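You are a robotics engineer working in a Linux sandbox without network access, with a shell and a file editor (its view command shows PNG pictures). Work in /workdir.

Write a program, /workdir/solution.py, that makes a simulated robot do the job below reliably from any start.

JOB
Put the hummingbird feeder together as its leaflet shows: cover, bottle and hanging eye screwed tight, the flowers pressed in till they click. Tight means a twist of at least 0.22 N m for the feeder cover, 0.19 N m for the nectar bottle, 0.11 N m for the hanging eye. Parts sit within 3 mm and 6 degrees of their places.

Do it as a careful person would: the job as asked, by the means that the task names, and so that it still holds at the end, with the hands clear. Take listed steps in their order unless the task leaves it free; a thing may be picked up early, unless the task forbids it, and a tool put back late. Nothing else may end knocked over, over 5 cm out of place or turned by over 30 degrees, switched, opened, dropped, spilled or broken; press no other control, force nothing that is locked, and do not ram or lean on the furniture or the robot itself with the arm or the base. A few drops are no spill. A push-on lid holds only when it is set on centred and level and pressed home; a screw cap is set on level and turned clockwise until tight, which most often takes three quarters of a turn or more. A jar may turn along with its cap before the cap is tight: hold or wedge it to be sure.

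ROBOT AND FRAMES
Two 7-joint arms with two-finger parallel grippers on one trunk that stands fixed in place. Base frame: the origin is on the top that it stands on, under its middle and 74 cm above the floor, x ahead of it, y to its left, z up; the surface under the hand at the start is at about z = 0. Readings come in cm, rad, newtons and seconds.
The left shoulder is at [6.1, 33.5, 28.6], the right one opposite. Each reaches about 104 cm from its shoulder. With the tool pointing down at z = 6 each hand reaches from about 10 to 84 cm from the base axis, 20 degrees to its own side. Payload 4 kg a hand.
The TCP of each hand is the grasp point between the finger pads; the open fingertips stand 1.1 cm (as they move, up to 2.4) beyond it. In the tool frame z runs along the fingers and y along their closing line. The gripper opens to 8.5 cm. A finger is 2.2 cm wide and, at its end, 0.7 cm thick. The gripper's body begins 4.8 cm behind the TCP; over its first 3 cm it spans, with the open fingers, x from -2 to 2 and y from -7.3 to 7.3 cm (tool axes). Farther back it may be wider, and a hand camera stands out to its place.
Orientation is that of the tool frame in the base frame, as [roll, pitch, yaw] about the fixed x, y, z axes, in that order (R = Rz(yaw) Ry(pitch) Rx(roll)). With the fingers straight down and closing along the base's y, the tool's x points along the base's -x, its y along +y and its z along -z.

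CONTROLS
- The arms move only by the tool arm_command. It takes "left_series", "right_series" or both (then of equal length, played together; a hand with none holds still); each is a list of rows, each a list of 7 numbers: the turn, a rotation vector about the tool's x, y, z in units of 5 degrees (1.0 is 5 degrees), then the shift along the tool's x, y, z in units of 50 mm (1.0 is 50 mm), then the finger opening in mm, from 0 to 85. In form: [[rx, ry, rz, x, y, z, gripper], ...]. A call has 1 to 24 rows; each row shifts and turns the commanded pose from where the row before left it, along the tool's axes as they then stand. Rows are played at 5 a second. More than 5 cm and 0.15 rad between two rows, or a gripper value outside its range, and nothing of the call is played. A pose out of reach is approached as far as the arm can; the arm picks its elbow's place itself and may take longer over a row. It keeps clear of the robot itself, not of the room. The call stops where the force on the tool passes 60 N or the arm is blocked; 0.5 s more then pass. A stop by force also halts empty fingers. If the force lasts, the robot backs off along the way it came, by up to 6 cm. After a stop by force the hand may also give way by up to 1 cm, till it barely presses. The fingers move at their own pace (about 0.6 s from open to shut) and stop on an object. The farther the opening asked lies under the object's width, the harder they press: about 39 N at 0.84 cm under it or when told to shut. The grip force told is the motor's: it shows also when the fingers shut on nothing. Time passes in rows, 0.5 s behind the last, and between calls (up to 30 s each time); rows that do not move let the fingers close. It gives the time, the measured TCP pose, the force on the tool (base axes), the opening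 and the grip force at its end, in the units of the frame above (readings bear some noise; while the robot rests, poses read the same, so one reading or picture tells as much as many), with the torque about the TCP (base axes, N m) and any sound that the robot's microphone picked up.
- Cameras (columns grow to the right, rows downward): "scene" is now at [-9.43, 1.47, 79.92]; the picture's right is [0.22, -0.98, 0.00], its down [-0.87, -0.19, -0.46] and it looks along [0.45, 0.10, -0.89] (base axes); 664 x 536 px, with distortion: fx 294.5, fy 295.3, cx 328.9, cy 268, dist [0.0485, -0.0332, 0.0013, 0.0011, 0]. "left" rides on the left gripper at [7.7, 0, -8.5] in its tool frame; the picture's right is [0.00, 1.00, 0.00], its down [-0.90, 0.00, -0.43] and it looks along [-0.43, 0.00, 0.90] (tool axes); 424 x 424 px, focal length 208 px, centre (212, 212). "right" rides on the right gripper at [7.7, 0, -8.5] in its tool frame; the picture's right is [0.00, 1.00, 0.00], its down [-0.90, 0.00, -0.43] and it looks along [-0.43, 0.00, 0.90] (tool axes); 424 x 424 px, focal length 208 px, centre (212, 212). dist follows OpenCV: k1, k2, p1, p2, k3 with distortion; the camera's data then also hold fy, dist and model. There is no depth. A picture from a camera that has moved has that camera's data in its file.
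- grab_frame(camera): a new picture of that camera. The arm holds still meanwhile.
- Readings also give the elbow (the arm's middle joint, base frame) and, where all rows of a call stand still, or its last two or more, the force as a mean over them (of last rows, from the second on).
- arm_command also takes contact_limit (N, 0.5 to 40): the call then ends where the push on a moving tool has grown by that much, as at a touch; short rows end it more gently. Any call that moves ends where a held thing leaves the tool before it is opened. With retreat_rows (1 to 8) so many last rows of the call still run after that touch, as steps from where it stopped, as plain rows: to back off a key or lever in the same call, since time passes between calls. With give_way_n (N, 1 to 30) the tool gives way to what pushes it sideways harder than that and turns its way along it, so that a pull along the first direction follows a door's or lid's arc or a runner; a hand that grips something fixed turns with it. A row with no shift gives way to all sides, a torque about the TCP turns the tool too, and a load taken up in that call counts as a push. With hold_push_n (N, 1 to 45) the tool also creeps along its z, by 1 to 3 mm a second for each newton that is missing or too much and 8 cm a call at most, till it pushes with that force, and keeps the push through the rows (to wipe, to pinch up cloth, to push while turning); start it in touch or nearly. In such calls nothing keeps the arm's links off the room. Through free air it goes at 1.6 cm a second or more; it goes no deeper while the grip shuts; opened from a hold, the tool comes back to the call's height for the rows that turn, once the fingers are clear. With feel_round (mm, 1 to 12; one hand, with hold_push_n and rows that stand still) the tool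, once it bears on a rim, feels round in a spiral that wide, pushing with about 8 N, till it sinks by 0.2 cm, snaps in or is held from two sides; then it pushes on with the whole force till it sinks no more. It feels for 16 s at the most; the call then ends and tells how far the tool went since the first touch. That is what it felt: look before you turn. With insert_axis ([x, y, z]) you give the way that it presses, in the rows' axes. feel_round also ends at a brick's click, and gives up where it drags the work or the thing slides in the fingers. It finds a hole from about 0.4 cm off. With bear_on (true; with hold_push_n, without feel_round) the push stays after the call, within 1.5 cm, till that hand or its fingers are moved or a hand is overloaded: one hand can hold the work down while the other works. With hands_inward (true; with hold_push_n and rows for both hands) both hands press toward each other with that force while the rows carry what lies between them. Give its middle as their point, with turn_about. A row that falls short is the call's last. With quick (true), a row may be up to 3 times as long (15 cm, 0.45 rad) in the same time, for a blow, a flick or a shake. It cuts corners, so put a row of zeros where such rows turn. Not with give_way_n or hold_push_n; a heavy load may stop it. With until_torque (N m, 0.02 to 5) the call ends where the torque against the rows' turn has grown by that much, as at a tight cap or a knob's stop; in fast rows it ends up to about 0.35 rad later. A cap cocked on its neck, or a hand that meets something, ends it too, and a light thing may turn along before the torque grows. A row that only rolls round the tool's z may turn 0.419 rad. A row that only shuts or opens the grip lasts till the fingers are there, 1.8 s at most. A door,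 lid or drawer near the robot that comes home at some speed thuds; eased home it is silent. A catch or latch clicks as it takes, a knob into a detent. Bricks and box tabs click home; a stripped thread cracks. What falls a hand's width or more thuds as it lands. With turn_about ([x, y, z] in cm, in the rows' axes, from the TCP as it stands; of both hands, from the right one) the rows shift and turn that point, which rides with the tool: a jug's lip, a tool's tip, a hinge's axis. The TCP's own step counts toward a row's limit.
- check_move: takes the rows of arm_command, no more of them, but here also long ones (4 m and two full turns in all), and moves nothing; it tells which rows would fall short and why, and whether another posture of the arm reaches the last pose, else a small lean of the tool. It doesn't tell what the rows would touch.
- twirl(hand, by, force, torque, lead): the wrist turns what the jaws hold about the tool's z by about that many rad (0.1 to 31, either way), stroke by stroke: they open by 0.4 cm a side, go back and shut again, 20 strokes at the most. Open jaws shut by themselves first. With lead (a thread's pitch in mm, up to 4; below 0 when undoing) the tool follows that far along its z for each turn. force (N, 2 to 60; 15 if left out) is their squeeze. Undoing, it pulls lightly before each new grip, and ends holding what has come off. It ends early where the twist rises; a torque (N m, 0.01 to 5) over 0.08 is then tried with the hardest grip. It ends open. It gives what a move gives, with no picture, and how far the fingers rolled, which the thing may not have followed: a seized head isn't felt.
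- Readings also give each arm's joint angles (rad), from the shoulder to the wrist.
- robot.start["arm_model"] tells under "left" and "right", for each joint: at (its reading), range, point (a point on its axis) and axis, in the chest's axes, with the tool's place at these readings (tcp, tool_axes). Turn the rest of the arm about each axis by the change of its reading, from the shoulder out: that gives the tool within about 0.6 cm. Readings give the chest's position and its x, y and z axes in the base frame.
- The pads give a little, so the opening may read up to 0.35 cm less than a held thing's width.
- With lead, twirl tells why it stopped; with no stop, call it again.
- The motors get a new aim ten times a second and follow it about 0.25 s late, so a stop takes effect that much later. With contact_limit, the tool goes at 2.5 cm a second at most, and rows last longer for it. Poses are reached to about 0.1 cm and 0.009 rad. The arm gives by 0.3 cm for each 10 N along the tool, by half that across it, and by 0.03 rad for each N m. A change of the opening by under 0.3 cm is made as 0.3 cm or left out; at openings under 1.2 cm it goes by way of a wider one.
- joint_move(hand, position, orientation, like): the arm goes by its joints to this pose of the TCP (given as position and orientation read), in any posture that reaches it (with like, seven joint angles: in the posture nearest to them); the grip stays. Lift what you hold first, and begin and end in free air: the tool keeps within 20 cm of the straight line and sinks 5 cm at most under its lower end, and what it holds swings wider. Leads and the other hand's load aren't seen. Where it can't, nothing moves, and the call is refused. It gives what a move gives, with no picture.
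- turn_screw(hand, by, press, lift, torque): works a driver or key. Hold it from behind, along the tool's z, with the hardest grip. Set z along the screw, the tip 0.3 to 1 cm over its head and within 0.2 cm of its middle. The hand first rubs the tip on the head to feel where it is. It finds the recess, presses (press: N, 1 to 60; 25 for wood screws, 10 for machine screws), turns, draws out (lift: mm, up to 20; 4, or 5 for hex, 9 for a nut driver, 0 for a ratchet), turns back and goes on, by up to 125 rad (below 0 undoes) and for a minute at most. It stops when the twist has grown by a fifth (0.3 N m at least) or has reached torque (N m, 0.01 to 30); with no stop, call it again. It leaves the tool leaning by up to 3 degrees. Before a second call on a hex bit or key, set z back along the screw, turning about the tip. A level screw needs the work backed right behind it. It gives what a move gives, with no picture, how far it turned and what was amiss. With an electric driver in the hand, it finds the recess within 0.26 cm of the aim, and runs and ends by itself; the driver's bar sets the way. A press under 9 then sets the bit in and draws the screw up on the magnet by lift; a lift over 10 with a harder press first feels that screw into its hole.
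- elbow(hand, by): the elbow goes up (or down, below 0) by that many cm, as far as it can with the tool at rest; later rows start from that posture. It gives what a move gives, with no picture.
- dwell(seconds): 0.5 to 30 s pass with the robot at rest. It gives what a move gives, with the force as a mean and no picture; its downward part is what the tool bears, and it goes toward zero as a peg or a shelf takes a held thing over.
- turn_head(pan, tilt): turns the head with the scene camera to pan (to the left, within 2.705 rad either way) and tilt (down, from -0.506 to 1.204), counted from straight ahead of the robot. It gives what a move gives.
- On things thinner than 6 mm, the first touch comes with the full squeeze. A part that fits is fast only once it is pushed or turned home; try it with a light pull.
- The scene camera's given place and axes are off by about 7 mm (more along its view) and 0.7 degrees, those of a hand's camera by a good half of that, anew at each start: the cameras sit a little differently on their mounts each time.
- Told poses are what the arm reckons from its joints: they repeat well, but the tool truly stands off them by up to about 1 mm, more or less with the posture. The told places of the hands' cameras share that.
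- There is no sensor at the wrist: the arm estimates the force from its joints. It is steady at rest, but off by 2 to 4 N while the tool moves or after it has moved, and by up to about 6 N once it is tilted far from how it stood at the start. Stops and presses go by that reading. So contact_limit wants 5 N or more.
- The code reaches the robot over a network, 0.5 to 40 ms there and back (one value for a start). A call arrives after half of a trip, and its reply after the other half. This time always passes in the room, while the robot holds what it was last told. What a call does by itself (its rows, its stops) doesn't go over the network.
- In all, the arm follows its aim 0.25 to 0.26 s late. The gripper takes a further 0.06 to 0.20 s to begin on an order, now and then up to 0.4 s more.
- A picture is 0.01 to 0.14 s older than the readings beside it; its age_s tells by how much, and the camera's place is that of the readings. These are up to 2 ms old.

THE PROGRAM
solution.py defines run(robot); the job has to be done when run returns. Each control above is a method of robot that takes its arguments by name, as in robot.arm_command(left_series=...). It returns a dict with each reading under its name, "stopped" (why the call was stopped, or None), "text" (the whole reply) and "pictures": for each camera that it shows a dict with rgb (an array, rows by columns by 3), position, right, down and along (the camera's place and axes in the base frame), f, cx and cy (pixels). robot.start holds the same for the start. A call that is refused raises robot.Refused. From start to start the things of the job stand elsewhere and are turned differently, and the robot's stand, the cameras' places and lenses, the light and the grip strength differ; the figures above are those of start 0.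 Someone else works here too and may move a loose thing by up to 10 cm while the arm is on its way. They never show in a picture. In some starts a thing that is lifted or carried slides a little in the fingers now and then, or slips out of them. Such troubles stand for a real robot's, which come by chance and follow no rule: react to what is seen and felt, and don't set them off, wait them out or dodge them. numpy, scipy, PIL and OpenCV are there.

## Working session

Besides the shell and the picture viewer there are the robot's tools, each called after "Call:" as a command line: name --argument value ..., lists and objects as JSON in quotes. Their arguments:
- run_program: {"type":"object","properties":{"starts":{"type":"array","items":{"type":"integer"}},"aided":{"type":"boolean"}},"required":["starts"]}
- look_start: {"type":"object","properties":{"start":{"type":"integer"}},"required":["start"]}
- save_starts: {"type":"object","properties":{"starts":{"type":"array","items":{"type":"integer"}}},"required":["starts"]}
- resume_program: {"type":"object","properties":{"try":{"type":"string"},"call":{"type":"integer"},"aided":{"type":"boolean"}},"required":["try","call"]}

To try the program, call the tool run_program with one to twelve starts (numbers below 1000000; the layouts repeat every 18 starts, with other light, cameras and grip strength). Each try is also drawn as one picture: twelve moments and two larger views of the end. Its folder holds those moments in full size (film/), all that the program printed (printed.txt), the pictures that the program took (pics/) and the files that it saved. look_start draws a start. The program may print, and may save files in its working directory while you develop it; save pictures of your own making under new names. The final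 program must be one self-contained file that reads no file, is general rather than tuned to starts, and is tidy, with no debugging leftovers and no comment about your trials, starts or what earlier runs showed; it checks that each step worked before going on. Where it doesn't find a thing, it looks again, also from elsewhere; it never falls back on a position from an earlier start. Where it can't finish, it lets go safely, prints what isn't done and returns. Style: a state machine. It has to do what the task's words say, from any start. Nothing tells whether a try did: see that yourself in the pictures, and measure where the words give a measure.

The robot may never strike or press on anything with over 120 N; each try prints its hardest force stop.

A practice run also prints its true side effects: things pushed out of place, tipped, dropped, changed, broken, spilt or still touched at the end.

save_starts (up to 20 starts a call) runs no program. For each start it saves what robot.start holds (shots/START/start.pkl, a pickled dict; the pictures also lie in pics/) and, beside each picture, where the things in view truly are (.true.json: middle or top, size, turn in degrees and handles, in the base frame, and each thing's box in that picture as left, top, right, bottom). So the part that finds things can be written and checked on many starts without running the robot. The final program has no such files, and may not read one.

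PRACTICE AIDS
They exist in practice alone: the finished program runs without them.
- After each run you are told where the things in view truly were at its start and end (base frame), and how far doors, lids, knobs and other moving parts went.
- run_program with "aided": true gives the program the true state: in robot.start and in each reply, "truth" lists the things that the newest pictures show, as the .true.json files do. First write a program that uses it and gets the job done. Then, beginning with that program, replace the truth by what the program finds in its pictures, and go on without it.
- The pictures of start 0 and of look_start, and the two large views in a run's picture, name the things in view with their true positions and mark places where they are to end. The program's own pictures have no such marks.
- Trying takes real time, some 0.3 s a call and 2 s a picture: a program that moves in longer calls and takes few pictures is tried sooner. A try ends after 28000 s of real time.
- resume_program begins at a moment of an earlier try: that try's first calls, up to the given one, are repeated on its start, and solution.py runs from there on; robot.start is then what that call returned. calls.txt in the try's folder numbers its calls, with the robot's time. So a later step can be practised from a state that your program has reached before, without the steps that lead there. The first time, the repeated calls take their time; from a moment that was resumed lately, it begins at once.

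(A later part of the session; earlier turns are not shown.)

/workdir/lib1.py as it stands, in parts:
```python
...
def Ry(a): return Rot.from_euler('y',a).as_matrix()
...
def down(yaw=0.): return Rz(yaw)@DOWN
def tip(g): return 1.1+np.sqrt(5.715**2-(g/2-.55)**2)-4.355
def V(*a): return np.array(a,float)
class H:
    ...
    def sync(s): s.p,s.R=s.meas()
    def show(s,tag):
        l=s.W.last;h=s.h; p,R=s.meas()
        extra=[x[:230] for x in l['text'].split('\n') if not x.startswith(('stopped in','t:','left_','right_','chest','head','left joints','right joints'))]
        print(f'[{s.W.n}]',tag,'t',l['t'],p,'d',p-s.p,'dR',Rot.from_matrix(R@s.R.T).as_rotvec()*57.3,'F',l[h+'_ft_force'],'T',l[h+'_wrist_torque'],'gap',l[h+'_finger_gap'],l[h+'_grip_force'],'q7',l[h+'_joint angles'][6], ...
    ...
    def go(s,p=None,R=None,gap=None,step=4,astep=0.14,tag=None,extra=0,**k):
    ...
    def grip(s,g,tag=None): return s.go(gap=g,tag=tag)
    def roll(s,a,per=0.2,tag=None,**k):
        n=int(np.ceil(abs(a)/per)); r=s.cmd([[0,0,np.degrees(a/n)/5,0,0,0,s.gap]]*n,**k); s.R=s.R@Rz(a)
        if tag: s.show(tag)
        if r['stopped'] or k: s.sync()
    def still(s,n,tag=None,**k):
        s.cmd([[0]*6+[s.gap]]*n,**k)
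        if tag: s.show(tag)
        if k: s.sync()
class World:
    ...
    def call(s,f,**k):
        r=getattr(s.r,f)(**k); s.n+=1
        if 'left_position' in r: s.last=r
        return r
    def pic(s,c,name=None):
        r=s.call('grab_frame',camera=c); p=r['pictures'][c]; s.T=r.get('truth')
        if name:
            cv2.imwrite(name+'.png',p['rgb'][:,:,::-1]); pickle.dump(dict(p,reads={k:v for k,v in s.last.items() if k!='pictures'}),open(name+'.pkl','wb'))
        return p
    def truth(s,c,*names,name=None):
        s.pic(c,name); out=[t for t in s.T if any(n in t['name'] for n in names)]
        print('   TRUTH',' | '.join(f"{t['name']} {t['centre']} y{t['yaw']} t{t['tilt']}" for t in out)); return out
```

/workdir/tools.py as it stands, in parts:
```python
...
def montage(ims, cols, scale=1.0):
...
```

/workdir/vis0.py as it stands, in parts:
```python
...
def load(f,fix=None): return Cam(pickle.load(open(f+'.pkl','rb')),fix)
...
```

```bash
cd /workdir; cat > mk.sh <<'E'
#!/bin/bash
cat lib1.py kin0.py $1 > solution.py
E
chmod +x mk.sh; cat > e.py <<'E'
def look(cp,target,up=None):
    """tool pose whose camera at cp looks at target, the camera above the tool"""
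    al=np.array(target,float)-cp; al/=np.linalg.norm(al)
    rt=np.cross(al,Z); rt/=np.linalg.norm(rt); dn=np.cross(al,rt)
    A=np.stack([rt,dn,al],1); At=np.array([[0,1,0],[-.902,0,-.431],[-.431,0,.902]]).T
    R=A@At.T; return cp-R@V(7.7,0,-8.5),R
def run(robot):
    W=World(robot); L,R=W.L,W.Rt
    L.go([30,45,25],down(0),gap=85)
    b=W.truth('right','bottle','eye','moat')
    R.go([47.4,-24,27],down(0),gap=85); W.truth('right','bottle','eye','moat',name='b0')
    R.go([47.4,-24,21],down(0)); b=W.truth('right','bottle',name='b1')[0]
    R.go([47.4,-24,13.7],step=1.5,tag='down'); W.pic('right','b2')
    R.grip(0,'shut'); W.truth('right','bottle',name='b3')
    R.go(R.p+8*Z,tag='up'); W.truth('right','bottle',name='b4')
    R.go([38,-8,21.7],down(0),tag='mid')
    for k,cp in enumerate([V(38,8,16),V(30,6,16)]):
        p,Rm=look(cp,[38,-8,16]); print(p)
    p,Rm=look(V(38,12,22),[38,-8,16]); print(p,Rm)
    L.go([38,22,22],down(-np.pi/2))
    L.go(p,Rm,tag='look'); W.truth('left','bottle',name='b5')
    R.go(R.p+6*Z); W.truth('left','bottle',name='b6')
    R.go(R.p+6*Z); W.truth('left','bottle',name='b7')
    L.go([38,22,22],down(-np.pi/2)); L.go([35,42,25],down(0))
    R.go([31.5,8.4,21.7],down(0),tag='over'); W.truth('right','bottle','cover',name='b8')
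E
./mk.sh e.py
```

```text
(no output)
```

Call:
resume_program --try "012_start4" --call 128 --aided true

```text
start 4: the program ran to its end; ended at 145 s after 24 calls; force stops 0; side effects: dryer ball was pushed out of place; hb bottle is still touched; picture: runs/013_start4/film.png
truly, at the start (base frame, cm): perch ring middle [42.5, 29.5, 1.4], turned -90.0 degrees; ant moat middle [38.9, -17.2, 2.0], turned -90.0 degrees; feeder cover middle [20.6, -21.5, 2.6], turned -33.0 degrees; feeding flower middle [19.8, 23.3, 2.1], turned 99.0 degrees; feeding flower middle [25.6, -0.3, 2.1], turned 0.0 degrees; feeding flower middle [27.3, 36.7, 2.1], turned 55.0 degrees; feeding flower middle [25.6, 21.8, 2.1], turned -58.0 degrees; feeding flower middle [19.5, 38.3, 2.1], turned -89.0 degrees; nectar bottle middle [47.4, -24.0, 9.3], turned -90.0 degrees; hanging eye middle [47.6, -16.2, 1.6], turned -124.0 degrees; folded teal t-shirt middle [44.0, -41.3, 3.1], turned -89.0 degrees; nectar basin middle [31.4, 8.5, 2.6], turned -90.0 degrees; folded blue t-shirt middle [43.8, -41.0, 1.0], turned -91.0 degrees; teal board middle [35.9, 6.0, 1.3], turned -90.0 degrees; hummingbird feeder leaflet middle [63.3, 6.0, 13.3], turned -90.0 degrees; wooden tray middle [24.0, -38.0, 1.6], turned -90.0 degrees
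truly, at the end (base frame, cm): perch ring middle [31.3, 8.3, 2.0], turned -92.0 degrees; ant moat middle [38.9, -17.2, 2.0], turned -90.0 degrees; feeder cover middle [31.5, 8.4, 5.0], turned -51.0 degrees; feeding flower middle [19.8, 23.3, 2.1], turned 99.0 degrees; feeding flower middle [35.8, 8.6, 4.7], turned -17.0 degrees; feeding flower middle [27.3, 36.7, 2.1], turned 55.0 degrees; feeding flower middle [25.6, 21.8, 2.1], turned -58.0 degrees; feeding flower middle [19.5, 38.3, 2.1], turned -89.0 degrees; nectar bottle middle [31.6, 8.3, 17.3], turned -90.0 degrees; hanging eye middle [47.7, -16.3, 1.6], turned -124.0 degrees; nectar basin middle [31.5, 8.4, 2.6], turned -91.0 degrees; teal board middle [35.9, 6.0, 1.3], turned -90.0 degrees; orange t-shirt middle [40.6, 54.8, 3.6], its own corners (two of the hem, then the upper outer ends) [[39.0, 52.6, 0.5], [39.8, 57.8, 0.6], [37.1, 63.2, 0.5], [45.6, 50.1, 0.5]], the middle of its top edge [40.1, 57.6, 6.9], 19% lying open; dryer ball middle [23.8, 53.2, 3.2], turned -88.0 degrees; wash basket middle [35.5, 55.5, 2.8], turned -90.0 degrees; hummingbird feeder leaflet middle [63.3, 6.0, 13.3], turned -90.0 degrees
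   TRUTH ant moat [38.9, -17.2, 2.0] y-90.0 t0 | nectar bottle [47.4, -24.0, 9.3] y-90.0 t0 | hanging eye [47.7, -16.3, 1.6] y-124.0 t101
   TRUTH ant moat [38.9, -17.2, 2.0] y-90.0 t0 | nectar bottle [47.4, -24.0, 9.3] y-90.0 t0 | hanging eye [47.7, -16.3, 1.6] y-124.0 t101
   TRUTH nectar bottle [47.4, -24.0, 9.3] y-90.0 t0
[7] down t 118.1 [ 47.32 -24.15  13.67] d [-0.08 -0.15 -0.03] dR [ 0.09  0.11 -0.09] F [-0.7, 2.1, 1.0] T [-0.29, -0.13, 0.19] gap 8.53 0.1 q7 2.227 
[9] shut t 120.5 [ 47.33 -24.11  13.74] d [-0.07 -0.11  0.04] dR [ 0.09 -0.   -0.09] F [-0.7, 2.7, 3.2] T [-0.36, -0.09, 0.17] gap 5.75 39.5 q7 2.227 
   TRUTH nectar bottle [47.4, -24.1, 9.3] y-90.0 t0
[11] up t 121.5 [ 47.32 -24.13  21.71] d [-0.08 -0.13  0.01] dR [ 0.09 -0.   -0.09] F [-1.1, 0.7, -1.4] T [-0.08, -0.1, 0.02] gap 5.75 39.9 q7 2.332 
   TRUTH nectar bottle [47.4, -24.1, 17.2] y-90.0 t1
[13] mid t 123.0 [37.92 -8.09 21.74] d [-0.08 -0.09  0.04] dR [ 0.02 -0.11 -0.09] F [-1.0, 0.8, -2.3] T [0.0, -0.16, 0.03] gap 5.75 40.1 q7 1.911 
[38.   -2.99 12.72]
[35.45 -3.54 12.72]
[38.    2.42 15.7 ] [[ 0.   -1.    0.  ]
 [ 0.15  0.   -0.99]
 [ 0.99  0.    0.15]]
[15] look t 132.2 [38.09  1.85 16.54] d [ 0.09 -0.57  0.84] dR [ 2.38 -2.27 -1.53] F [-0.7, 1.0, 1.6] T [0.38, 0.09, -0.09] gap 8.48 0.0 q7 1.855 stopped in row 23 (left hand): the arm was blocked (upper arm on something outside); the c the left upper arm leant on something, up to 63 N hardest press of base, trunk or arm so far: 63 N stops so far: 1
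   TRUTH nectar bottle [38.0, -8.1, 17.2] y-90.0 t1
   TRUTH nectar bottle [38.0, -8.1, 23.2] y-90.0 t1
   TRUTH nectar bottle [38.0, -8.1, 29.2] y-90.0 t1
[23] over t 144.7 [31.49  8.23 21.72] d [-0.01 -0.17  0.02] dR [ 0.02 -0.   -0.09] F [-0.4, 1.6, 0.6] T [-0.18, -0.08, 0.06] gap 5.75 39.7 q7 1.616  hardest press of base, trunk or arm so far: 63 N stops so far: 1
   TRUTH feeder cover [31.5, 8.4, 5.0] y-51.0 t0 | nectar bottle [31.6, 8.3, 17.3] y-90.0 t0
```

View /workdir/runs/013_start4/film.png

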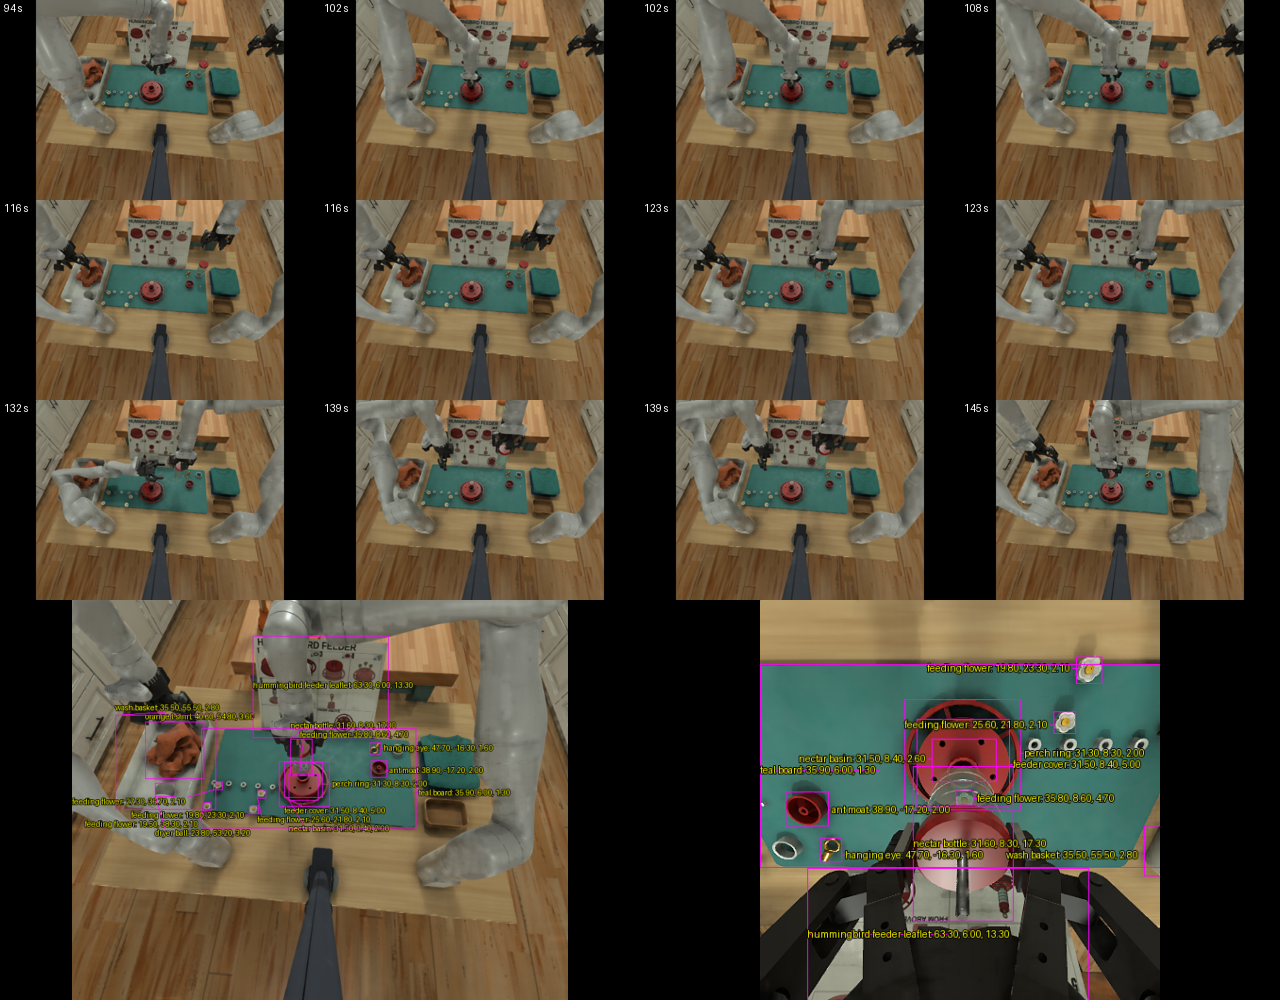

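```bash
cd /workdir; python3 -c "
from vis0 import *; from tools import montage
import pickle
ims=[load('runs/013_start4/b%d'%k).rgb[::-1,::-1,::-1] for k in range(9)]
cv2.imwrite('tmp/a.png',montage(ims,5,0.9))
for k in (4,5,8):
  r=pickle.load(open('runs/013_start4/b%d.pkl'%k,'rb'))['reads']; print(r['left_joint angles'],r['left_elbow'],r['right_joint angles'],r['right_elbow'])
m=pickle.load(open('shots/4/start.pkl','rb'))['arm_model']
for h in m: print(h,m[h])
"
```

```text
[-1.602, 0.771, -1.944, 2.056, 0.717, 1.463, 2.576] [3.71, 61.8, 59.22] [-0.52, 0.646, -1.18, 1.695, 0.627, 1.237, 2.332] [27.09, -46.18, 62.49]
[-0.859, 2.004, -1.332, 2.114, 0.222, 0.311, 1.855] [30.4, 62.79, 11.49] [-0.089, 0.586, -1.154, 1.752, 0.574, 1.19, 1.911] [28.59, -36.0, 64.0]
[-1.237, 1.014, -2.019, 1.972, 0.881, 1.703, 2.232] [16.22, 66.91, 51.29] [0.447, 0.707, -1.016, 1.484, 0.611, 1.293, 1.616] [30.6, -22.11, 60.88]
left {'at': [-0.66811, 0.51225, -1.48685, 1.67691, 0.5154, 1.43833, 2.25915], 'range': [[-3.05433, 3.05433], [-2.19911, 2.19911], [-3.05433, 3.05433], [0.03491, 2.53073], [-3.05433, 3.05433], [-2.04204, 2.04204], [-3.05433, 3.05433]], 'point': [[6.0, 33.0, -12.83], [5.67, 33.42, 0.0], [13.37, 40.31, 18.34], [21.06, 46.31, 36.99], [33.79, 29.98, 34.53], [40.45, 21.87, 33.11], [40.43, 21.87, 16.37]], 'axis': [[0.0, 0.0, -1.0], [-0.6195, 0.785, 0.0], [0.3847, 0.3036, 0.8717], [0.6299, 0.6039, -0.4883], [0.6301, -0.765, -0.1332], [0.7719, 0.6358, 0.0001], [-0.0007, 0.001, -1.0]], 'slides': [False, False, False, False, False, False, False], 'tcp': [40.42, 21.89, 2.16], 'tool_axes': [[-1.0, -0.0007, 0.0007], [-0.0007, 1.0, 0.001], [-0.0007, 0.001, -1.0]]}
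right {'at': [-0.43633, 0.58242, -1.14371, 1.45194, 0.52779, 1.44199, 2.4302], 'range': [[-3.05433, 3.05433], [-2.19911, 2.19911], [-3.05433, 3.05433], [0.03491, 2.53073], [-3.05433, 3.05433], [-2.04204, 2.04204], [-3.05433, 3.05433]], 'point': [[6.0, -33.0, -12.83], [5.77, -33.49, 0.0], [15.99, -38.96, 17.57], [26.15, -43.4, 35.46], [41.5, -29.48, 33.13], [49.46, -22.62, 31.79], [49.45, -22.58, 15.04]], 'axis': [[0.0, 0.0, 1.0], [0.4226, 0.9063, 0.0], [-0.4985, 0.2324, -0.8352], [-0.5139, 0.6966, 0.5006], [-0.7524, -0.6464, 0.1272], [-0.6515, 0.7586, 0.0013], [-0.0001, -0.0018, 1.0]], 'slides': [False, False, False, False, False, False, False], 'tcp': [49.45, -22.55, 0.84], 'tool_axes': [[-1.0, 0.0017, -0.0001], [0.0017, 1.0, 0.0018], [0.0001, 0.0018, -1.0]]}
```

View /workdir/tmp/a.png

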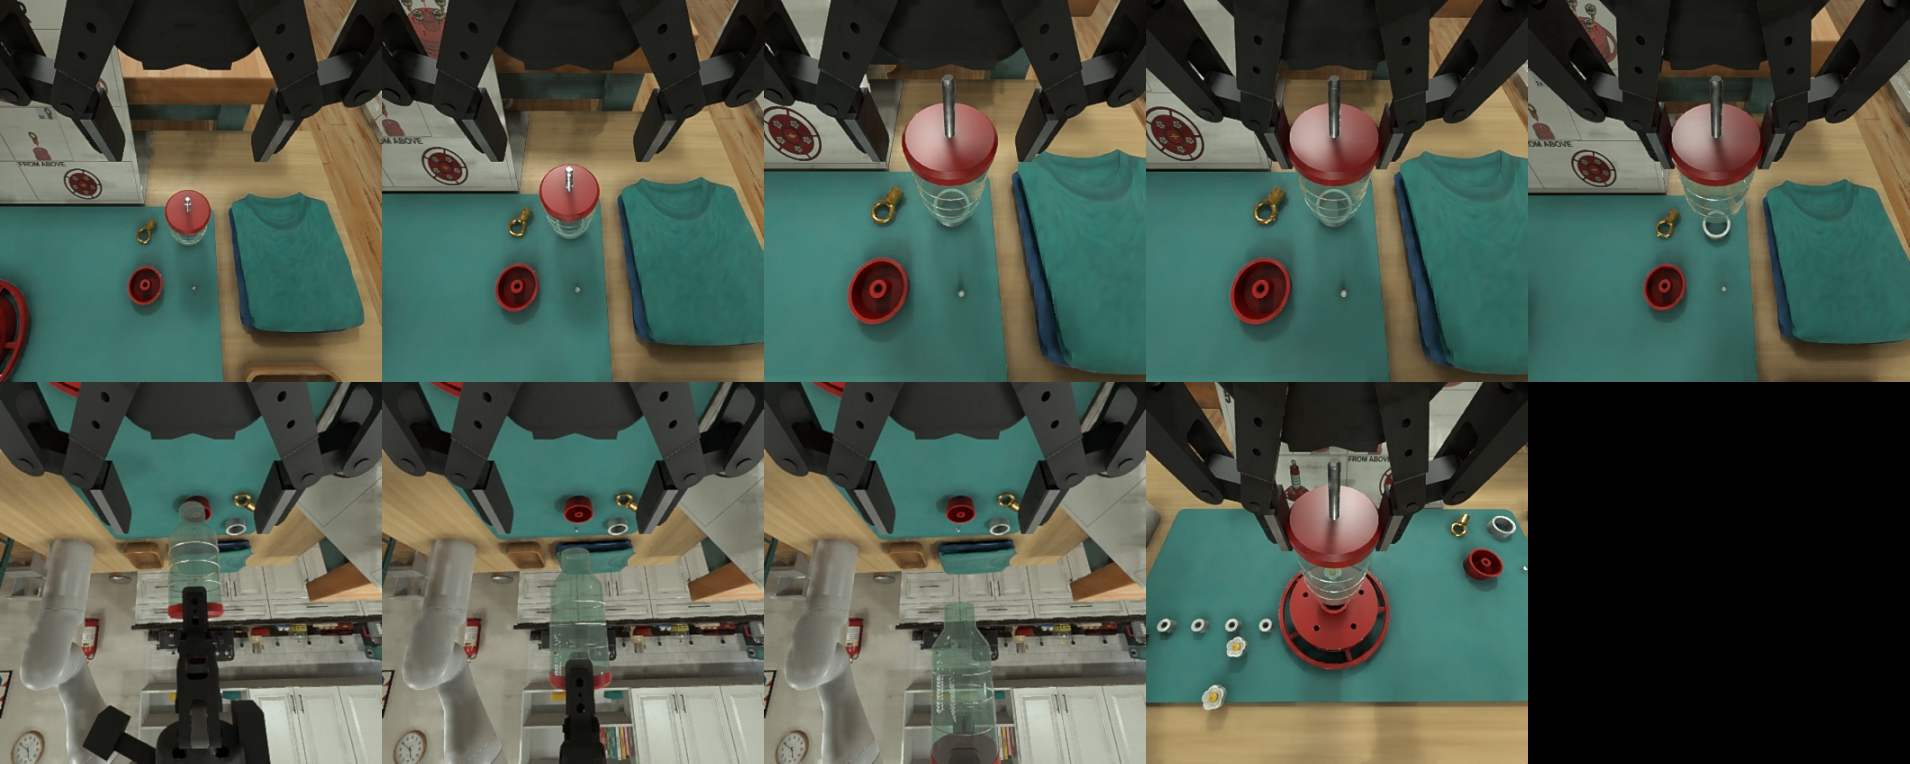

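```bash
cd /workdir
cat > e.py <<'E'
def run(robot):
    W=World(robot); L,R=W.L,W.Rt
    r=W.call('elbow',hand='right',by=15); R.show('elbow'); print(W.last['right_joint angles'],W.last['right_elbow'])
    r=W.call('elbow',hand='left',by=25); L.show('elbow'); print(W.last['left_joint angles'],W.last['left_elbow'])
    R.go([31.45,8.5,20.2],down(0),tag='over'); W.truth('right','bottle','cover',name='c0')
    R.go(R.p-3*Z,step=.25,contact_limit=7,tag='touch'); W.truth('right','bottle','cover',name='c1')
    R.still(6,'feel',hold_push_n=12,feel_round=4); W.truth('right','bottle','cover',name='c2')
    for k in range(6):
        r=W.call('twirl',hand='right',by=3.0,force=20,torque=0.35,lead=3); R.show('twirl'); print(r['text']); W.truth('right','bottle','cover','basin',name='c%d'%(3+k))
        if k>1 and 'twist' in r['text']: break
E
./mk.sh e.py
```

```text
(no output)
```

Call:
resume_program --try "013_start4" --call 152 --aided true

```text
start 4: the program ran to its end; ended at 281 s after 20 calls; force stops 0; side effects: dryer ball was pushed out of place; picture: runs/014_start4/film.png
truly, at the start (base frame, cm): perch ring middle [42.5, 29.5, 1.4], turned -90.0 degrees; ant moat middle [38.9, -17.2, 2.0], turned -90.0 degrees; feeder cover middle [20.6, -21.5, 2.6], turned -33.0 degrees; feeding flower middle [19.8, 23.3, 2.1], turned 99.0 degrees; feeding flower middle [25.6, -0.3, 2.1], turned 0.0 degrees; feeding flower middle [27.3, 36.7, 2.1], turned 55.0 degrees; feeding flower middle [25.6, 21.8, 2.1], turned -58.0 degrees; feeding flower middle [19.5, 38.3, 2.1], turned -89.0 degrees; nectar bottle middle [47.4, -24.0, 9.3], turned -90.0 degrees; hanging eye middle [47.6, -16.2, 1.6], turned -124.0 degrees; folded teal t-shirt middle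 [44.0, -41.3, 3.1], turned -89.0 degrees; nectar basin middle [31.4, 8.5, 2.6], turned -90.0 degrees; folded blue t-shirt middle [43.8, -41.0, 1.0], turned -91.0 degrees; teal board middle [35.9, 6.0, 1.3], turned -90.0 degrees; hummingbird feeder leaflet middle [63.3, 6.0, 13.3], turned -90.0 degrees; wooden tray middle [24.0, -38.0, 1.6], turned -90.0 degrees
truly, at the end (base frame, cm): perch ring middle [32.0, 7.9, 2.0], turned 128.0 degrees; ant moat middle [38.9, -17.2, 2.0], turned -90.0 degrees; feeder cover middle [31.9, 7.8, 5.0], turned 168.0 degrees; feeding flower middle [19.8, 23.3, 2.1], turned 99.0 degrees; feeding flower middle [28.7, 5.0, 4.7], turned -158.0 degrees; feeding flower middle [27.3, 36.7, 2.1], turned 55.0 degrees; feeding flower middle [25.6, 21.8, 2.1], turned -58.0 degrees; feeding flower middle [19.5, 38.3, 2.1], turned -89.0 degrees; nectar bottle middle [31.9, 7.8, 13.1], turned -42.0 degrees; hanging eye middle [47.7, -16.3, 1.6], turned -124.0 degrees; nectar basin middle [31.9, 7.8, 2.6], turned 128.0 degrees; teal board middle [35.9, 6.0, 1.3], turned -90.0 degrees; orange t-shirt middle [40.6, 54.8, 3.6], its own corners (two of the hem, then the upper outer ends) [[39.0, 52.6, 0.5], [39.8, 57.8, 0.6], [37.1, 63.2, 0.5], [45.6, 50.1, 0.5]], the middle of its top edge [40.1, 57.6, 6.9], 19% lying open; dryer ball middle [23.8, 53.2, 3.2], turned -88.0 degrees; wash basket middle [35.5, 55.5, 2.8], turned -90.0 degrees; hummingbird feeder leaflet middle [63.3, 6.0, 13.3], turned -90.0 degrees
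1.6, 0.0, 0.7] T [-0.05, -0.14, 0.17] gap 7.08 0.0 q7 -3.03  hardest press of base, trunk or arm so far: 63 N stops so far: 1 fingers rolled: 3.002 strokes: 2
t: 256.1
left_position: [34.93, 41.99, 25.07]
left_orientation: [3.14, 0.0, -3.138]
left_ft_force: [-0.3, 0.5, 0.5]
left_mean force: [-0.34, 0.5, 0.4]
left_wrist_torque: [-0.07, -0.05, 0.06]
left_finger_gap: 8.48
left_grip_force: 0.0
left_joint angles: [-1.443, 0.304, -1.395, 1.967, 0.332, 1.141, 3.053]
left_elbow: [6.49, 45.01, 68.9]
right_position: [32.66, 7.49, 17.69]
right_orientation: [-3.131, -0.017, -2.447]
right_ft_force: [-1.6, 0.0, 0.7]
right_mean force: [-1.49, -0.05, 0.54]
right_wrist_torque: [-0.05, -0.14, 0.17]
right_finger_gap: 7.08
right_grip_force: 0.0
right_joint angles: [1.464, 0.635, 0.782, 1.571, -0.466, 1.152, -3.03]
right_elbow: [9.39, -7.89, 62.21]
chest position: [-0.01, -0.02, 28.59]
chest axes: [[1.0, 0.0, 0.0], [0.0, 1.0, 0.0], [0.0, 0.0, 1.0]]
head pan, tilt: [0.075, 1.155]
hardest press of base, trunk or arm so far: 63 N
stops so far: 1
fingers rolled: 3.002
strokes: 2
   TRUTH feeder cover [32.8, 7.3, 5.0] y-90.0 t0 | nectar bottle [32.8, 7.3, 13.1] y130.0 t0 | nectar basin [32.8, 7.3, 2.6] y-130.0 t0
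[19] twirl t 280.8 [32.36  8.17 17.74] d [ 0.98 -0.1  -0.81] dR [-0.38  1.44 47.61] F [-1.1, 2.8, 0.2] T [-0.46, -0.16, 0.14] gap 7.16 0.2 q7 -2.838  hardest press of base, trunk or arm so far: 63 N stops so far: 1 fingers rolled: 3.002 strokes: 3
t: 280.8
left_position: [34.93, 42.0, 25.07]
left_orientation: [3.14, 0.0, -3.138]
left_ft_force: [-0.2, 0.3, 0.4]
left_mean force: [-0.26, 0.39, 0.31]
left_wrist_torque: [-0.03, -0.05, 0.05]
left_finger_gap: 8.48
left_grip_force: 0.0
left_joint angles: [-1.443, 0.304, -1.395, 1.967, 0.332, 1.141, 3.053]
left_elbow: [6.49, 45.01, 68.9]
right_position: [32.36, 8.17, 17.74]
right_orientation: [3.131, -0.017, -2.307]
right_ft_force: [-1.1, 2.8, 0.2]
right_mean force: [-1.3, 2.68, 0.15]
right_wrist_torque: [-0.46, -0.16, 0.14]
right_finger_gap: 7.16
right_grip_force: 0.2
right_joint angles: [1.504, 0.665, 0.862, 1.562, -0.541, 1.185, -2.838]
right_elbow: [8.5, -6.82, 61.38]
chest position: [-0.01, -0.02, 28.59]
chest axes: [[1.0, 0.0, 0.0], [0.0, 1.0, 0.0], [0.0, 0.0, 1.0]]
head pan, tilt: [0.075, 1.155]
hardest press of base, trunk or arm so far: 63 N
stops so far: 1
fingers rolled: 3.002
strokes: 3
   TRUTH feeder cover [31.9, 7.8, 5.0] y168.0 t0 | nectar bottle [31.9, 7.8, 13.1] y-42.0 t0 | nectar basin [31.9, 7.8, 2.6] y128.0 t0
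```

```bash
cd /workdir; grep -v -E '^(t:|left_|right_|chest|head|hardest|stops so|fingers rolled|strokes)' runs/014_start4/printed.txt | cut -c1-420; cat runs/014_start4/calls.txt | tail -22 | cut -c1-200
```

```text
[1] elbow t 146.9 [31.47  8.25 21.76] d [-0.01  0.03  0.02] dR [ 0.07 -0.   -0.  ] F [-0.9, 1.8, -0.4] T [-0.23, -0.1, 0.12] gap 5.75 39.8 q7 1.991  right hand out of reach, approached as far as the arm can: row 1 hardest press of base, trunk or arm so far: 63 N stops so far: 1
[0.826, 0.513, -0.295, 1.497, 0.155, 1.154, 1.991] [20.32, -18.3, 65.28]
[2] elbow t 149.4 [34.95 42.03 25.05] d [ 0.03 -0.04  0.04] dR [0.23 0.11 0.41] F [-0.3, 0.8, 0.3] T [-0.1, -0.03, 0.04] gap 8.48 0.1 q7 3.056  left hand out of reach, approached as far as the arm can: row 1 hardest press of base, trunk or arm so far: 63 N stops so far: 1
[-1.445, 0.3, -1.395, 1.967, 0.33, 1.141, 3.056] [6.41, 44.91, 68.99]
[3] over t 150.9 [31.39  8.62 20.18] d [-0.06  0.12 -0.02] dR [ 0.02 -0.   -0.09] F [-1.4, 1.6, -0.9] T [-0.2, -0.29, 0.26] gap 5.75 39.9 q7 1.977  hardest press of base, trunk or arm so far: 63 N stops so far: 1
   TRUTH feeder cover [31.5, 8.4, 5.0] y-51.0 t0 | nectar bottle [31.4, 8.7, 15.7] y-90.0 t0
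[5] touch t 153.6 [31.4   8.53 18.31] d [-0.05  0.03  1.11] dR [-0.32  0.11 -0.09] F [-1.7, -0.4, 0.2] T [-0.12, -0.25, 0.26] gap 5.75 39.6 q7 1.967 stopped in row 10 (right hand): the force on the tool changed by as much as was asked; the hardest press of base, trunk or arm so far: 63 N stops so far: 1
   TRUTH feeder cover [31.5, 8.5, 5.0] y-51.0 t0 | nectar bottle [31.5, 8.5, 13.8] y-90.0 t0
[7] feel t 170.7 [31.38  8.27 18.55] d [-0.02 -0.26  0.24] dR [ 0.7  -0.57  0.3 ] F [-1.5, 2.9, 4.6] T [-0.23, -0.25, 0.12] gap 5.75 39.3 q7 1.96  the right tool went since the first touch: [-0.04, -0.28, 0.27] hardest press of base, trunk or arm so far: 63 N stops so far: 1
   TRUTH feeder cover [30.8, 8.3, 5.3] y-45.0 t3 | nectar bottle [31.2, 8.3, 14.1] y-90.0 t3
[9] twirl t 179.6 [31.92  7.79 18.01] d [ 0.54 -0.48 -0.54] dR [   0.89    0.77 -172.08] F [-0.3, 0.8, 0.4] T [-0.12, 0.09, 0.07] gap 7.16 0.1 q7 -0.792  hardest press of base, trunk or arm so far: 63 N stops so far: 1 fingers rolled: 3.002 strokes: 2
   TRUTH feeder cover [32.9, 8.1, 5.0] y-75.0 t0 | nectar bottle [32.9, 8.1, 13.7] y98.0 t0 | nectar basin [32.9, 8.1, 2.6] y-115.0 t0
[11] twirl t 197.7 [32.82  7.42 17.93] d [ 1.44 -0.85 -0.62] dR [ -1.24  -0.54 135.68] F [-0.5, 0.9, 0.4] T [-0.09, 0.04, 0.1] gap 7.25 0.0 q7 -1.491  hardest press of base, trunk or arm so far: 63 N stops so far: 1 fingers rolled: 3.002 strokes: 3
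   TRUTH feeder cover [32.9, 7.4, 5.0] y-88.0 t0 | nectar bottle [32.9, 7.4, 13.6] y-74.0 t0 | nectar basin [32.9, 7.4, 2.6] y-128.0 t0
[13] twirl t 215.5 [32.88  7.41 17.79] d [ 1.5  -0.86 -0.76] dR [-1.74 -0.05 83.48] F [-1.6, 2.3, 1.1] T [-0.29, -0.2, 0.16] gap 7.12 0.1 q7 -2.297  hardest press of base, trunk or arm so far: 63 N stops so far: 1 fingers rolled: 3.002 strokes: 3
   TRUTH feeder cover [32.9, 7.4, 5.0] y-88.0 t0 | nectar bottle [32.9, 7.4, 13.4] y114.0 t0 | nectar basin [32.9, 7.4, 2.6] y-128.0 t0
[15] twirl t 239.2 [32.91  7.39 17.74] d [ 1.53 -0.88 -0.81] dR [-1.37  0.88 91.79] F [-1.4, 1.0, 0.2] T [-0.16, -0.21, 0.05] gap 7.12 0.0 q7 -2.206  hardest press of base, trunk or arm so far: 63 N stops so far: 1 fingers rolled: 3.002 strokes: 3
   TRUTH feeder cover [32.9, 7.4, 5.0] y-89.0 t0 | nectar bottle [32.9, 7.4, 13.3] y-58.0 t0 | nectar basin [32.9, 7.4, 2.6] y-128.0 t0
[17] twirl t 256.1 [32.66  7.49 17.69] d [ 1.28 -0.78 -0.86] dR [-1.44  1.03 39.6 ] F [-1.6, 0.0, 0.7] T [-0.05, -0.14, 0.17] gap 7.08 0.0 q7 -3.03  hardest press of base, trunk or arm so far: 63 N stops so far: 1 fingers rolled: 3.002 strokes: 2
   TRUTH feeder cover [32.8, 7.3, 5.0] y-90.0 t0 | nectar bottle [32.8, 7.3, 13.1] y130.0 t0 | nectar basin [32.8, 7.3, 2.6] y-130.0 t0
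[19] twirl t 280.8 [32.36  8.17 17.74] d [ 0.98 -0.1  -0.81] dR [-0.38  1.44 47.61] F [-1.1, 2.8, 0.2] T [-0.46, -0.16, 0.14] gap 7.16 0.2 q7 -2.838  hardest press of base, trunk or arm so far: 63 N stops so far: 1 fingers rolled: 3.002 strokes: 3
   TRUTH feeder cover [31.9, 7.8, 5.0] y168.0 t0 | nectar bottle [31.9, 7.8, 13.1] y-42.0 t0 | nectar basin [31.9, 7.8, 2.6] y128.0 t0
151 144.7 s arm_command
152 144.7 s grab_frame
153 146.9 s elbow
154 149.4 s elbow
155 150.9 s arm_command
156 150.9 s grab_frame
157 153.6 s arm_command
158 153.6 s grab_frame
159 170.7 s arm_command
160 170.8 s grab_frame
161 179.6 s twirl
162 179.6 s grab_frame
163 197.7 s twirl
164 197.7 s grab_frame
165 215.5 s twirl
166 215.6 s grab_frame
167 239.2 s twirl
168 239.3 s grab_frame
169 256.1 s twirl
170 256.1 s grab_frame
171 280.8 s twirl
172 280.8 s grab_frame
```

```bash
cd /workdir
cat > e.py <<'E'
def run(robot):
    W=World(robot); L,R=W.L,W.Rt
    R.go(R.p+6*Z,gap=85)
    c=V(31.9,7.8,0)
    R.go(c+26*Z,down(-np.pi/2+1.2)); 
    r=W.call('joint_move',hand='right',position=list(c+26*Z),orientation=list(Rot.from_matrix(down(-np.pi/2+1.2)).as_euler('xyz')),like=[1,0.5,0,1.5,0,1.1,-1.]); R.sync(); R.show('jm'); print(W.last['right_joint angles'])
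    W.truth('right','bottle','basin',name='d0')
    R.go(c+17.4*Z,down(-np.pi/2+1.2),step=2); R.grip(0,'shut')
    for push in (5,10,20,30):
        for k in range(3):
            R.roll(0.25,per=0.05,tag='push%d'%push,hold_push_n=push); 
        W.truth('right','bottle','basin','cover')
    R.grip(85); R.go(R.p+8*Z)
    W.truth('right','bottle','basin',name='d1')
E
./mk.sh e.py
```

```text
(no output)
```

Call:
resume_program --try "014_start4" --call 172 --aided true

```text
start 4: the program ran to its end; ended at 320 s after 25 calls; force stops 0; side effects: dryer ball was pushed out of place; picture: runs/015_start4/film.png
truly, at the start (base frame, cm): perch ring middle [42.5, 29.5, 1.4], turned -90.0 degrees; ant moat middle [38.9, -17.2, 2.0], turned -90.0 degrees; feeder cover middle [20.6, -21.5, 2.6], turned -33.0 degrees; feeding flower middle [19.8, 23.3, 2.1], turned 99.0 degrees; feeding flower middle [25.6, -0.3, 2.1], turned 0.0 degrees; feeding flower middle [27.3, 36.7, 2.1], turned 55.0 degrees; feeding flower middle [25.6, 21.8, 2.1], turned -58.0 degrees; feeding flower middle [19.5, 38.3, 2.1], turned -89.0 degrees; nectar bottle middle [47.4, -24.0, 9.3], turned -90.0 degrees; hanging eye middle [47.6, -16.2, 1.6], turned -124.0 degrees; folded teal t-shirt middle [44.0, -41.3, 3.1], turned -89.0 degrees; nectar basin middle [31.4, 8.5, 2.6], turned -90.0 degrees; folded blue t-shirt middle [43.8, -41.0, 1.0], turned -91.0 degrees; teal board middle [35.9, 6.0, 1.3], turned -90.0 degrees; hummingbird feeder leaflet middle [63.3, 6.0, 13.3], turned -90.0 degrees; wooden tray middle [24.0, -38.0, 1.6], turned -90.0 degrees
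truly, at the end (base frame, cm): perch ring middle [32.0, 8.0, 2.0], turned 3.0 degrees; ant moat middle [38.9, -17.2, 2.0], turned -90.0 degrees; feeder cover middle [31.9, 8.1, 5.0], turned 41.0 degrees; feeding flower middle [19.8, 23.3, 2.1], turned 99.0 degrees; feeding flower middle [31.5, 12.3, 4.7], turned 75.0 degrees; feeding flower middle [27.3, 36.7, 2.1], turned 55.0 degrees; feeding flower middle [25.6, 21.8, 2.1], turned -58.0 degrees; feeding flower middle [19.5, 38.3, 2.1], turned -89.0 degrees; nectar bottle middle [31.9, 8.1, 13.1], turned -177.0 degrees; hanging eye middle [47.7, -16.3, 1.6], turned -124.0 degrees; nectar basin middle [31.9, 8.1, 2.6], turned 2.0 degrees; teal board middle [35.9, 6.0, 1.3], turned -90.0 degrees; orange t-shirt middle [40.6, 54.8, 3.6], its own corners (two of the hem, then the upper outer ends) [[39.0, 52.6, 0.5], [39.8, 57.8, 0.6], [37.1, 63.2, 0.5], [45.6, 50.1, 0.5]], the middle of its top edge [40.1, 57.6, 6.9], 19% lying open; dryer ball middle [23.8, 53.2, 3.2], turned -88.0 degrees; wash basket middle [35.5, 55.5, 2.8], turned -90.0 degrees; hummingbird feeder leaflet middle [63.3, 6.0, 13.3], turned -90.0 degrees
1] y-84.0 t0 | nectar basin [31.9, 7.7, 2.6] y96.0 t0
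[11] push10 t 305.8 [31.78  7.74 17.4 ] d [-0.06  0.07  0.02] dR [-0.01 -0.04  0.4 ] F [-1.3, -0.2, 10.4] T [-0.07, 0.33, 0.78] gap 5.75 39.6 q7 0.18  hardest press of base, trunk or arm so far: 63 N stops so far: 1
[12] push10 t 307.4 [31.9   7.78 17.38] d [ 0.12  0.04 -0.02] dR [ 0.13  0.03 -0.23] F [-1.4, 3.1, 9.7] T [-0.33, 0.1, 0.59] gap 5.75 39.6 q7 -0.033  hardest press of base, trunk or arm so far: 63 N stops so far: 1
[13] push10 t 308.9 [31.91  7.73 17.35] d [ 0.01 -0.05 -0.03] dR [ 0.2  -0.13 -0.11] F [-0.7, 1.1, 8.2] T [-0.26, -0.03, 0.64] gap 5.75 39.3 q7 -0.243  hardest press of base, trunk or arm so far: 63 N stops so far: 1
   TRUTH feeder cover [32.0, 7.7, 5.0] y93.0 t0 | nectar bottle [32.0, 7.7, 13.1] y-126.0 t0 | nectar basin [32.0, 7.7, 2.6] y53.0 t0
[15] push20 t 310.4 [31.91  7.89 17.16] d [ 0.    0.16 -0.19] dR [ 0.21 -0.39  1.66] F [-0.3, 0.0, 20.3] T [-0.31, 0.16, 1.39] gap 5.67 37.0 q7 -0.435  hardest press of base, trunk or arm so far: 63 N stops so far: 1
[16] push20 t 312.0 [31.99  7.98 17.13] d [ 0.08  0.09 -0.03] dR [ 0.12  0.05 -0.57] F [-1.1, 3.5, 18.9] T [-0.46, -0.11, 0.95] gap 5.67 38.2 q7 -0.651  hardest press of base, trunk or arm so far: 63 N stops so far: 1
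[17] push20 t 313.5 [31.92  8.04 17.06] d [-0.07  0.06 -0.07] dR [-0.07 -0.24  0.86] F [-2.0, 2.4, 20.5] T [-0.25, -0.09, 1.42] gap 5.71 38.4 q7 -0.85  hardest press of base, trunk or arm so far: 63 N stops so far: 1
   TRUTH feeder cover [31.8, 8.0, 5.0] y65.0 t0 | nectar bottle [31.8, 8.0, 13.1] y-153.0 t0 | nectar basin [31.8, 8.0, 2.6] y26.0 t0
[19] push30 t 315.1 [32.04  8.05 16.53] d [ 0.12  0.01 -0.53] dR [ 0.09 -0.26 -1.14] F [-2.2, -0.2, 27.4] T [-0.41, -0.15, 1.13] gap 5.67 37.4 q7 -1.082  hardest press of base, trunk or arm so far: 63 N stops so far: 1
[20] push30 t 316.6 [32.24  8.07 16.52] d [ 0.2   0.02 -0.01] dR [-0.29 -0.06  1.14] F [2.5, 2.3, 29.6] T [-1.01, -0.11, 1.49] gap 5.65 36.1 q7 -1.272  hardest press of base, trunk or arm so far: 63 N stops so far: 1
[21] push30 t 318.1 [32.15  8.04 16.52] d [-0.09 -0.03  0.  ] dR [-0.14 -0.06 -0.29] F [1.3, 0.6, 29.5] T [-0.81, -0.09, 1.36] gap 5.67 36.3 q7 -1.485  hardest press of base, trunk or arm so far: 63 N stops so far: 1
   TRUTH feeder cover [31.9, 8.1, 5.0] y41.0 t0 | nectar bottle [31.9, 8.1, 13.1] y-178.0 t0 | nectar basin [31.9, 8.1, 2.6] y2.0 t0
   TRUTH nectar bottle [31.9, 8.1, 13.1] y-177.0 t0 | nectar basin [31.9, 8.1, 2.6] y2.0 t0
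```

```bash
cd /workdir; cut -c1-260 runs/015_start4/printed.txt | head -14; tail -3 runs/015_start4/calls.txt
```

```text
[3] jm t 296.5 [31.92  7.83 26.03] d [0. 0. 0.] dR [0. 0. 0.] F [-1.6, 1.2, -0.4] T [-0.07, -0.26, -0.14] gap 8.53 0.0 q7 1.107  hardest press of base, trunk or arm so far: 63 N stops so far: 1
[0.347, 0.838, -1.384, 1.398, 0.817, 1.546, 1.107]
   TRUTH nectar bottle [32.0, 7.9, 13.1] y-42.0 t0 | nectar basin [32.0, 7.9, 2.6] y129.0 t0
[6] shut t 299.7 [31.94  7.77 17.43] d [ 0.04 -0.03  0.03] dR [ 0.04 -0.14 -0.05] F [0.5, 4.4, 0.4] T [-0.22, -0.06, 0.12] gap 5.75 39.6 q7 1.016  hardest press of base, trunk or arm so far: 63 N stops so far: 1
[7] push5 t 301.2 [31.88  7.66 17.38] d [-0.02 -0.14 -0.02] dR [-0.31  0.01  0.99] F [-1.6, -0.4, 5.1] T [-0.06, -0.08, 0.46] gap 5.75 39.9 q7 0.815  hardest press of base, trunk or arm so far: 63 N stops so far: 1
[8] push5 t 302.8 [31.86  7.75 17.41] d [-0.02  0.09  0.03] dR [-0.04 -0.04 -0.17] F [-0.4, 1.5, 2.5] T [-0.04, -0.03, 0.43] gap 5.75 39.7 q7 0.597  hardest press of base, trunk or arm so far: 63 N stops so far: 1
[9] push5 t 304.3 [31.84  7.67 17.38] d [-0.02 -0.08 -0.03] dR [ 0.    0.09 -0.  ] F [-0.5, 1.3, 4.4] T [-0.16, 0.22, 0.51] gap 5.75 39.8 q7 0.386  hardest press of base, trunk or arm so far: 63 N stops so far: 1
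   TRUTH feeder cover [31.9, 7.7, 5.0] y135.0 t0 | nectar bottle [31.9, 7.7, 13.1] y-84.0 t0 | nectar basin [31.9, 7.7, 2.6] y96.0 t0
[11] push10 t 305.8 [31.78  7.74 17.4 ] d [-0.06  0.07  0.02] dR [-0.01 -0.04  0.4 ] F [-1.3, -0.2, 10.4] T [-0.07, 0.33, 0.78] gap 5.75 39.6 q7 0.18  hardest press of base, trunk or arm so far: 63 N stops so far: 1
[12] push10 t 307.4 [31.9   7.78 17.38] d [ 0.12  0.04 -0.02] dR [ 0.13  0.03 -0.23] F [-1.4, 3.1, 9.7] T [-0.33, 0.1, 0.59] gap 5.75 39.6 q7 -0.033  hardest press of base, trunk or arm so far: 63 N stops so far: 1
[13] push10 t 308.9 [31.91  7.73 17.35] d [ 0.01 -0.05 -0.03] dR [ 0.2  -0.13 -0.11] F [-0.7, 1.1, 8.2] T [-0.26, -0.03, 0.64] gap 5.75 39.3 q7 -0.243  hardest press of base, trunk or arm so far: 63 N stops so far: 1
   TRUTH feeder cover [32.0, 7.7, 5.0] y93.0 t0 | nectar bottle [32.0, 7.7, 13.1] y-126.0 t0 | nectar basin [32.0, 7.7, 2.6] y53.0 t0
[15] push20 t 310.4 [31.91  7.89 17.16] d [ 0.    0.16 -0.19] dR [ 0.21 -0.39  1.66] F [-0.3, 0.0, 20.3] T [-0.31, 0.16, 1.39] gap 5.67 37.0 q7 -0.435  hardest press of base, trunk or arm so far: 63 N stops so far: 1
[16] push20 t 312.0 [31.99  7.98 17.13] d [ 0.08  0.09 -0.03] dR [ 0.12  0.05 -0.57] F [-1.1, 3.5, 18.9] T [-0.46, -0.11, 0.95] gap 5.67 38.2 q7 -0.651  hardest press of base, trunk or arm so far: 63 N stops so far: 1
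195 319.5 s arm_command
196 320.4 s arm_command
197 320.4 s grab_frame
```

```bash
cd /workdir
cat > e.py <<'E'
def run(robot):
    W=World(robot); L,R=W.L,W.Rt
    R.go([36,-5,28],down(0),gap=85); W.call('elbow',hand='right',by=15); R.sync(); print(W.last['right_joint angles'])
    R.go([38.9,-17.2,12],down(0),gap=70); W.truth('right','moat','eye',name='m0')
    R.go([38.9,-17.2,1.5+tip(5.4)],step=2,tag='down');  W.pic('right','m1'); R.grip(0,'shut'); W.truth('right','moat',name='m2')
    h=R.p[2]-.9
    R.go(R.p+22*Z); W.truth('right','moat',name='m3')
    c=V(31.9,8.1,0)
    R.go(c+(22.2+h)*Z,tag='over'); W.truth('right','moat','bottle',name='m4')
    R.go(R.p-4.3*Z,step=.25,contact_limit=6,tag='touch'); W.truth('right','moat','bottle',name='m5')
    R.grip(70); R.go(R.p+5*Z); W.truth('right','moat','bottle',name='m6')
    R.go(R.p+5*Z); W.truth('right','moat','bottle',name='m7')
    R.go([40,-12,28]); R.go([47.7,-16.3,12],gap=40); W.truth('right','eye',name='e0')
    a=np.radians(146); u=V(np.cos(a),np.sin(a),0)
    R.go([47.7,-16.3,6],down(a-np.pi)); W.truth('right','eye',name='e1')
    R.go([47.7,-16.3,4],down(a-np.pi)); W.truth('right','eye',name='e2')
    R.go([47.7,-16.3,5],down(a-np.pi/2)); W.truth('right','eye',name='e3')
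    R.go(V(47.7,-16.3,3.5),down(a-np.pi/2)@Ry(-0.5)); W.truth('right','eye',name='e4');  print(W.last['right_joint angles'])
    R.go([47.7,-16.3,10],down(a-np.pi)); print(W.last['right_joint angles'])
E
./mk.sh e.py
```

```text
(no output)
```

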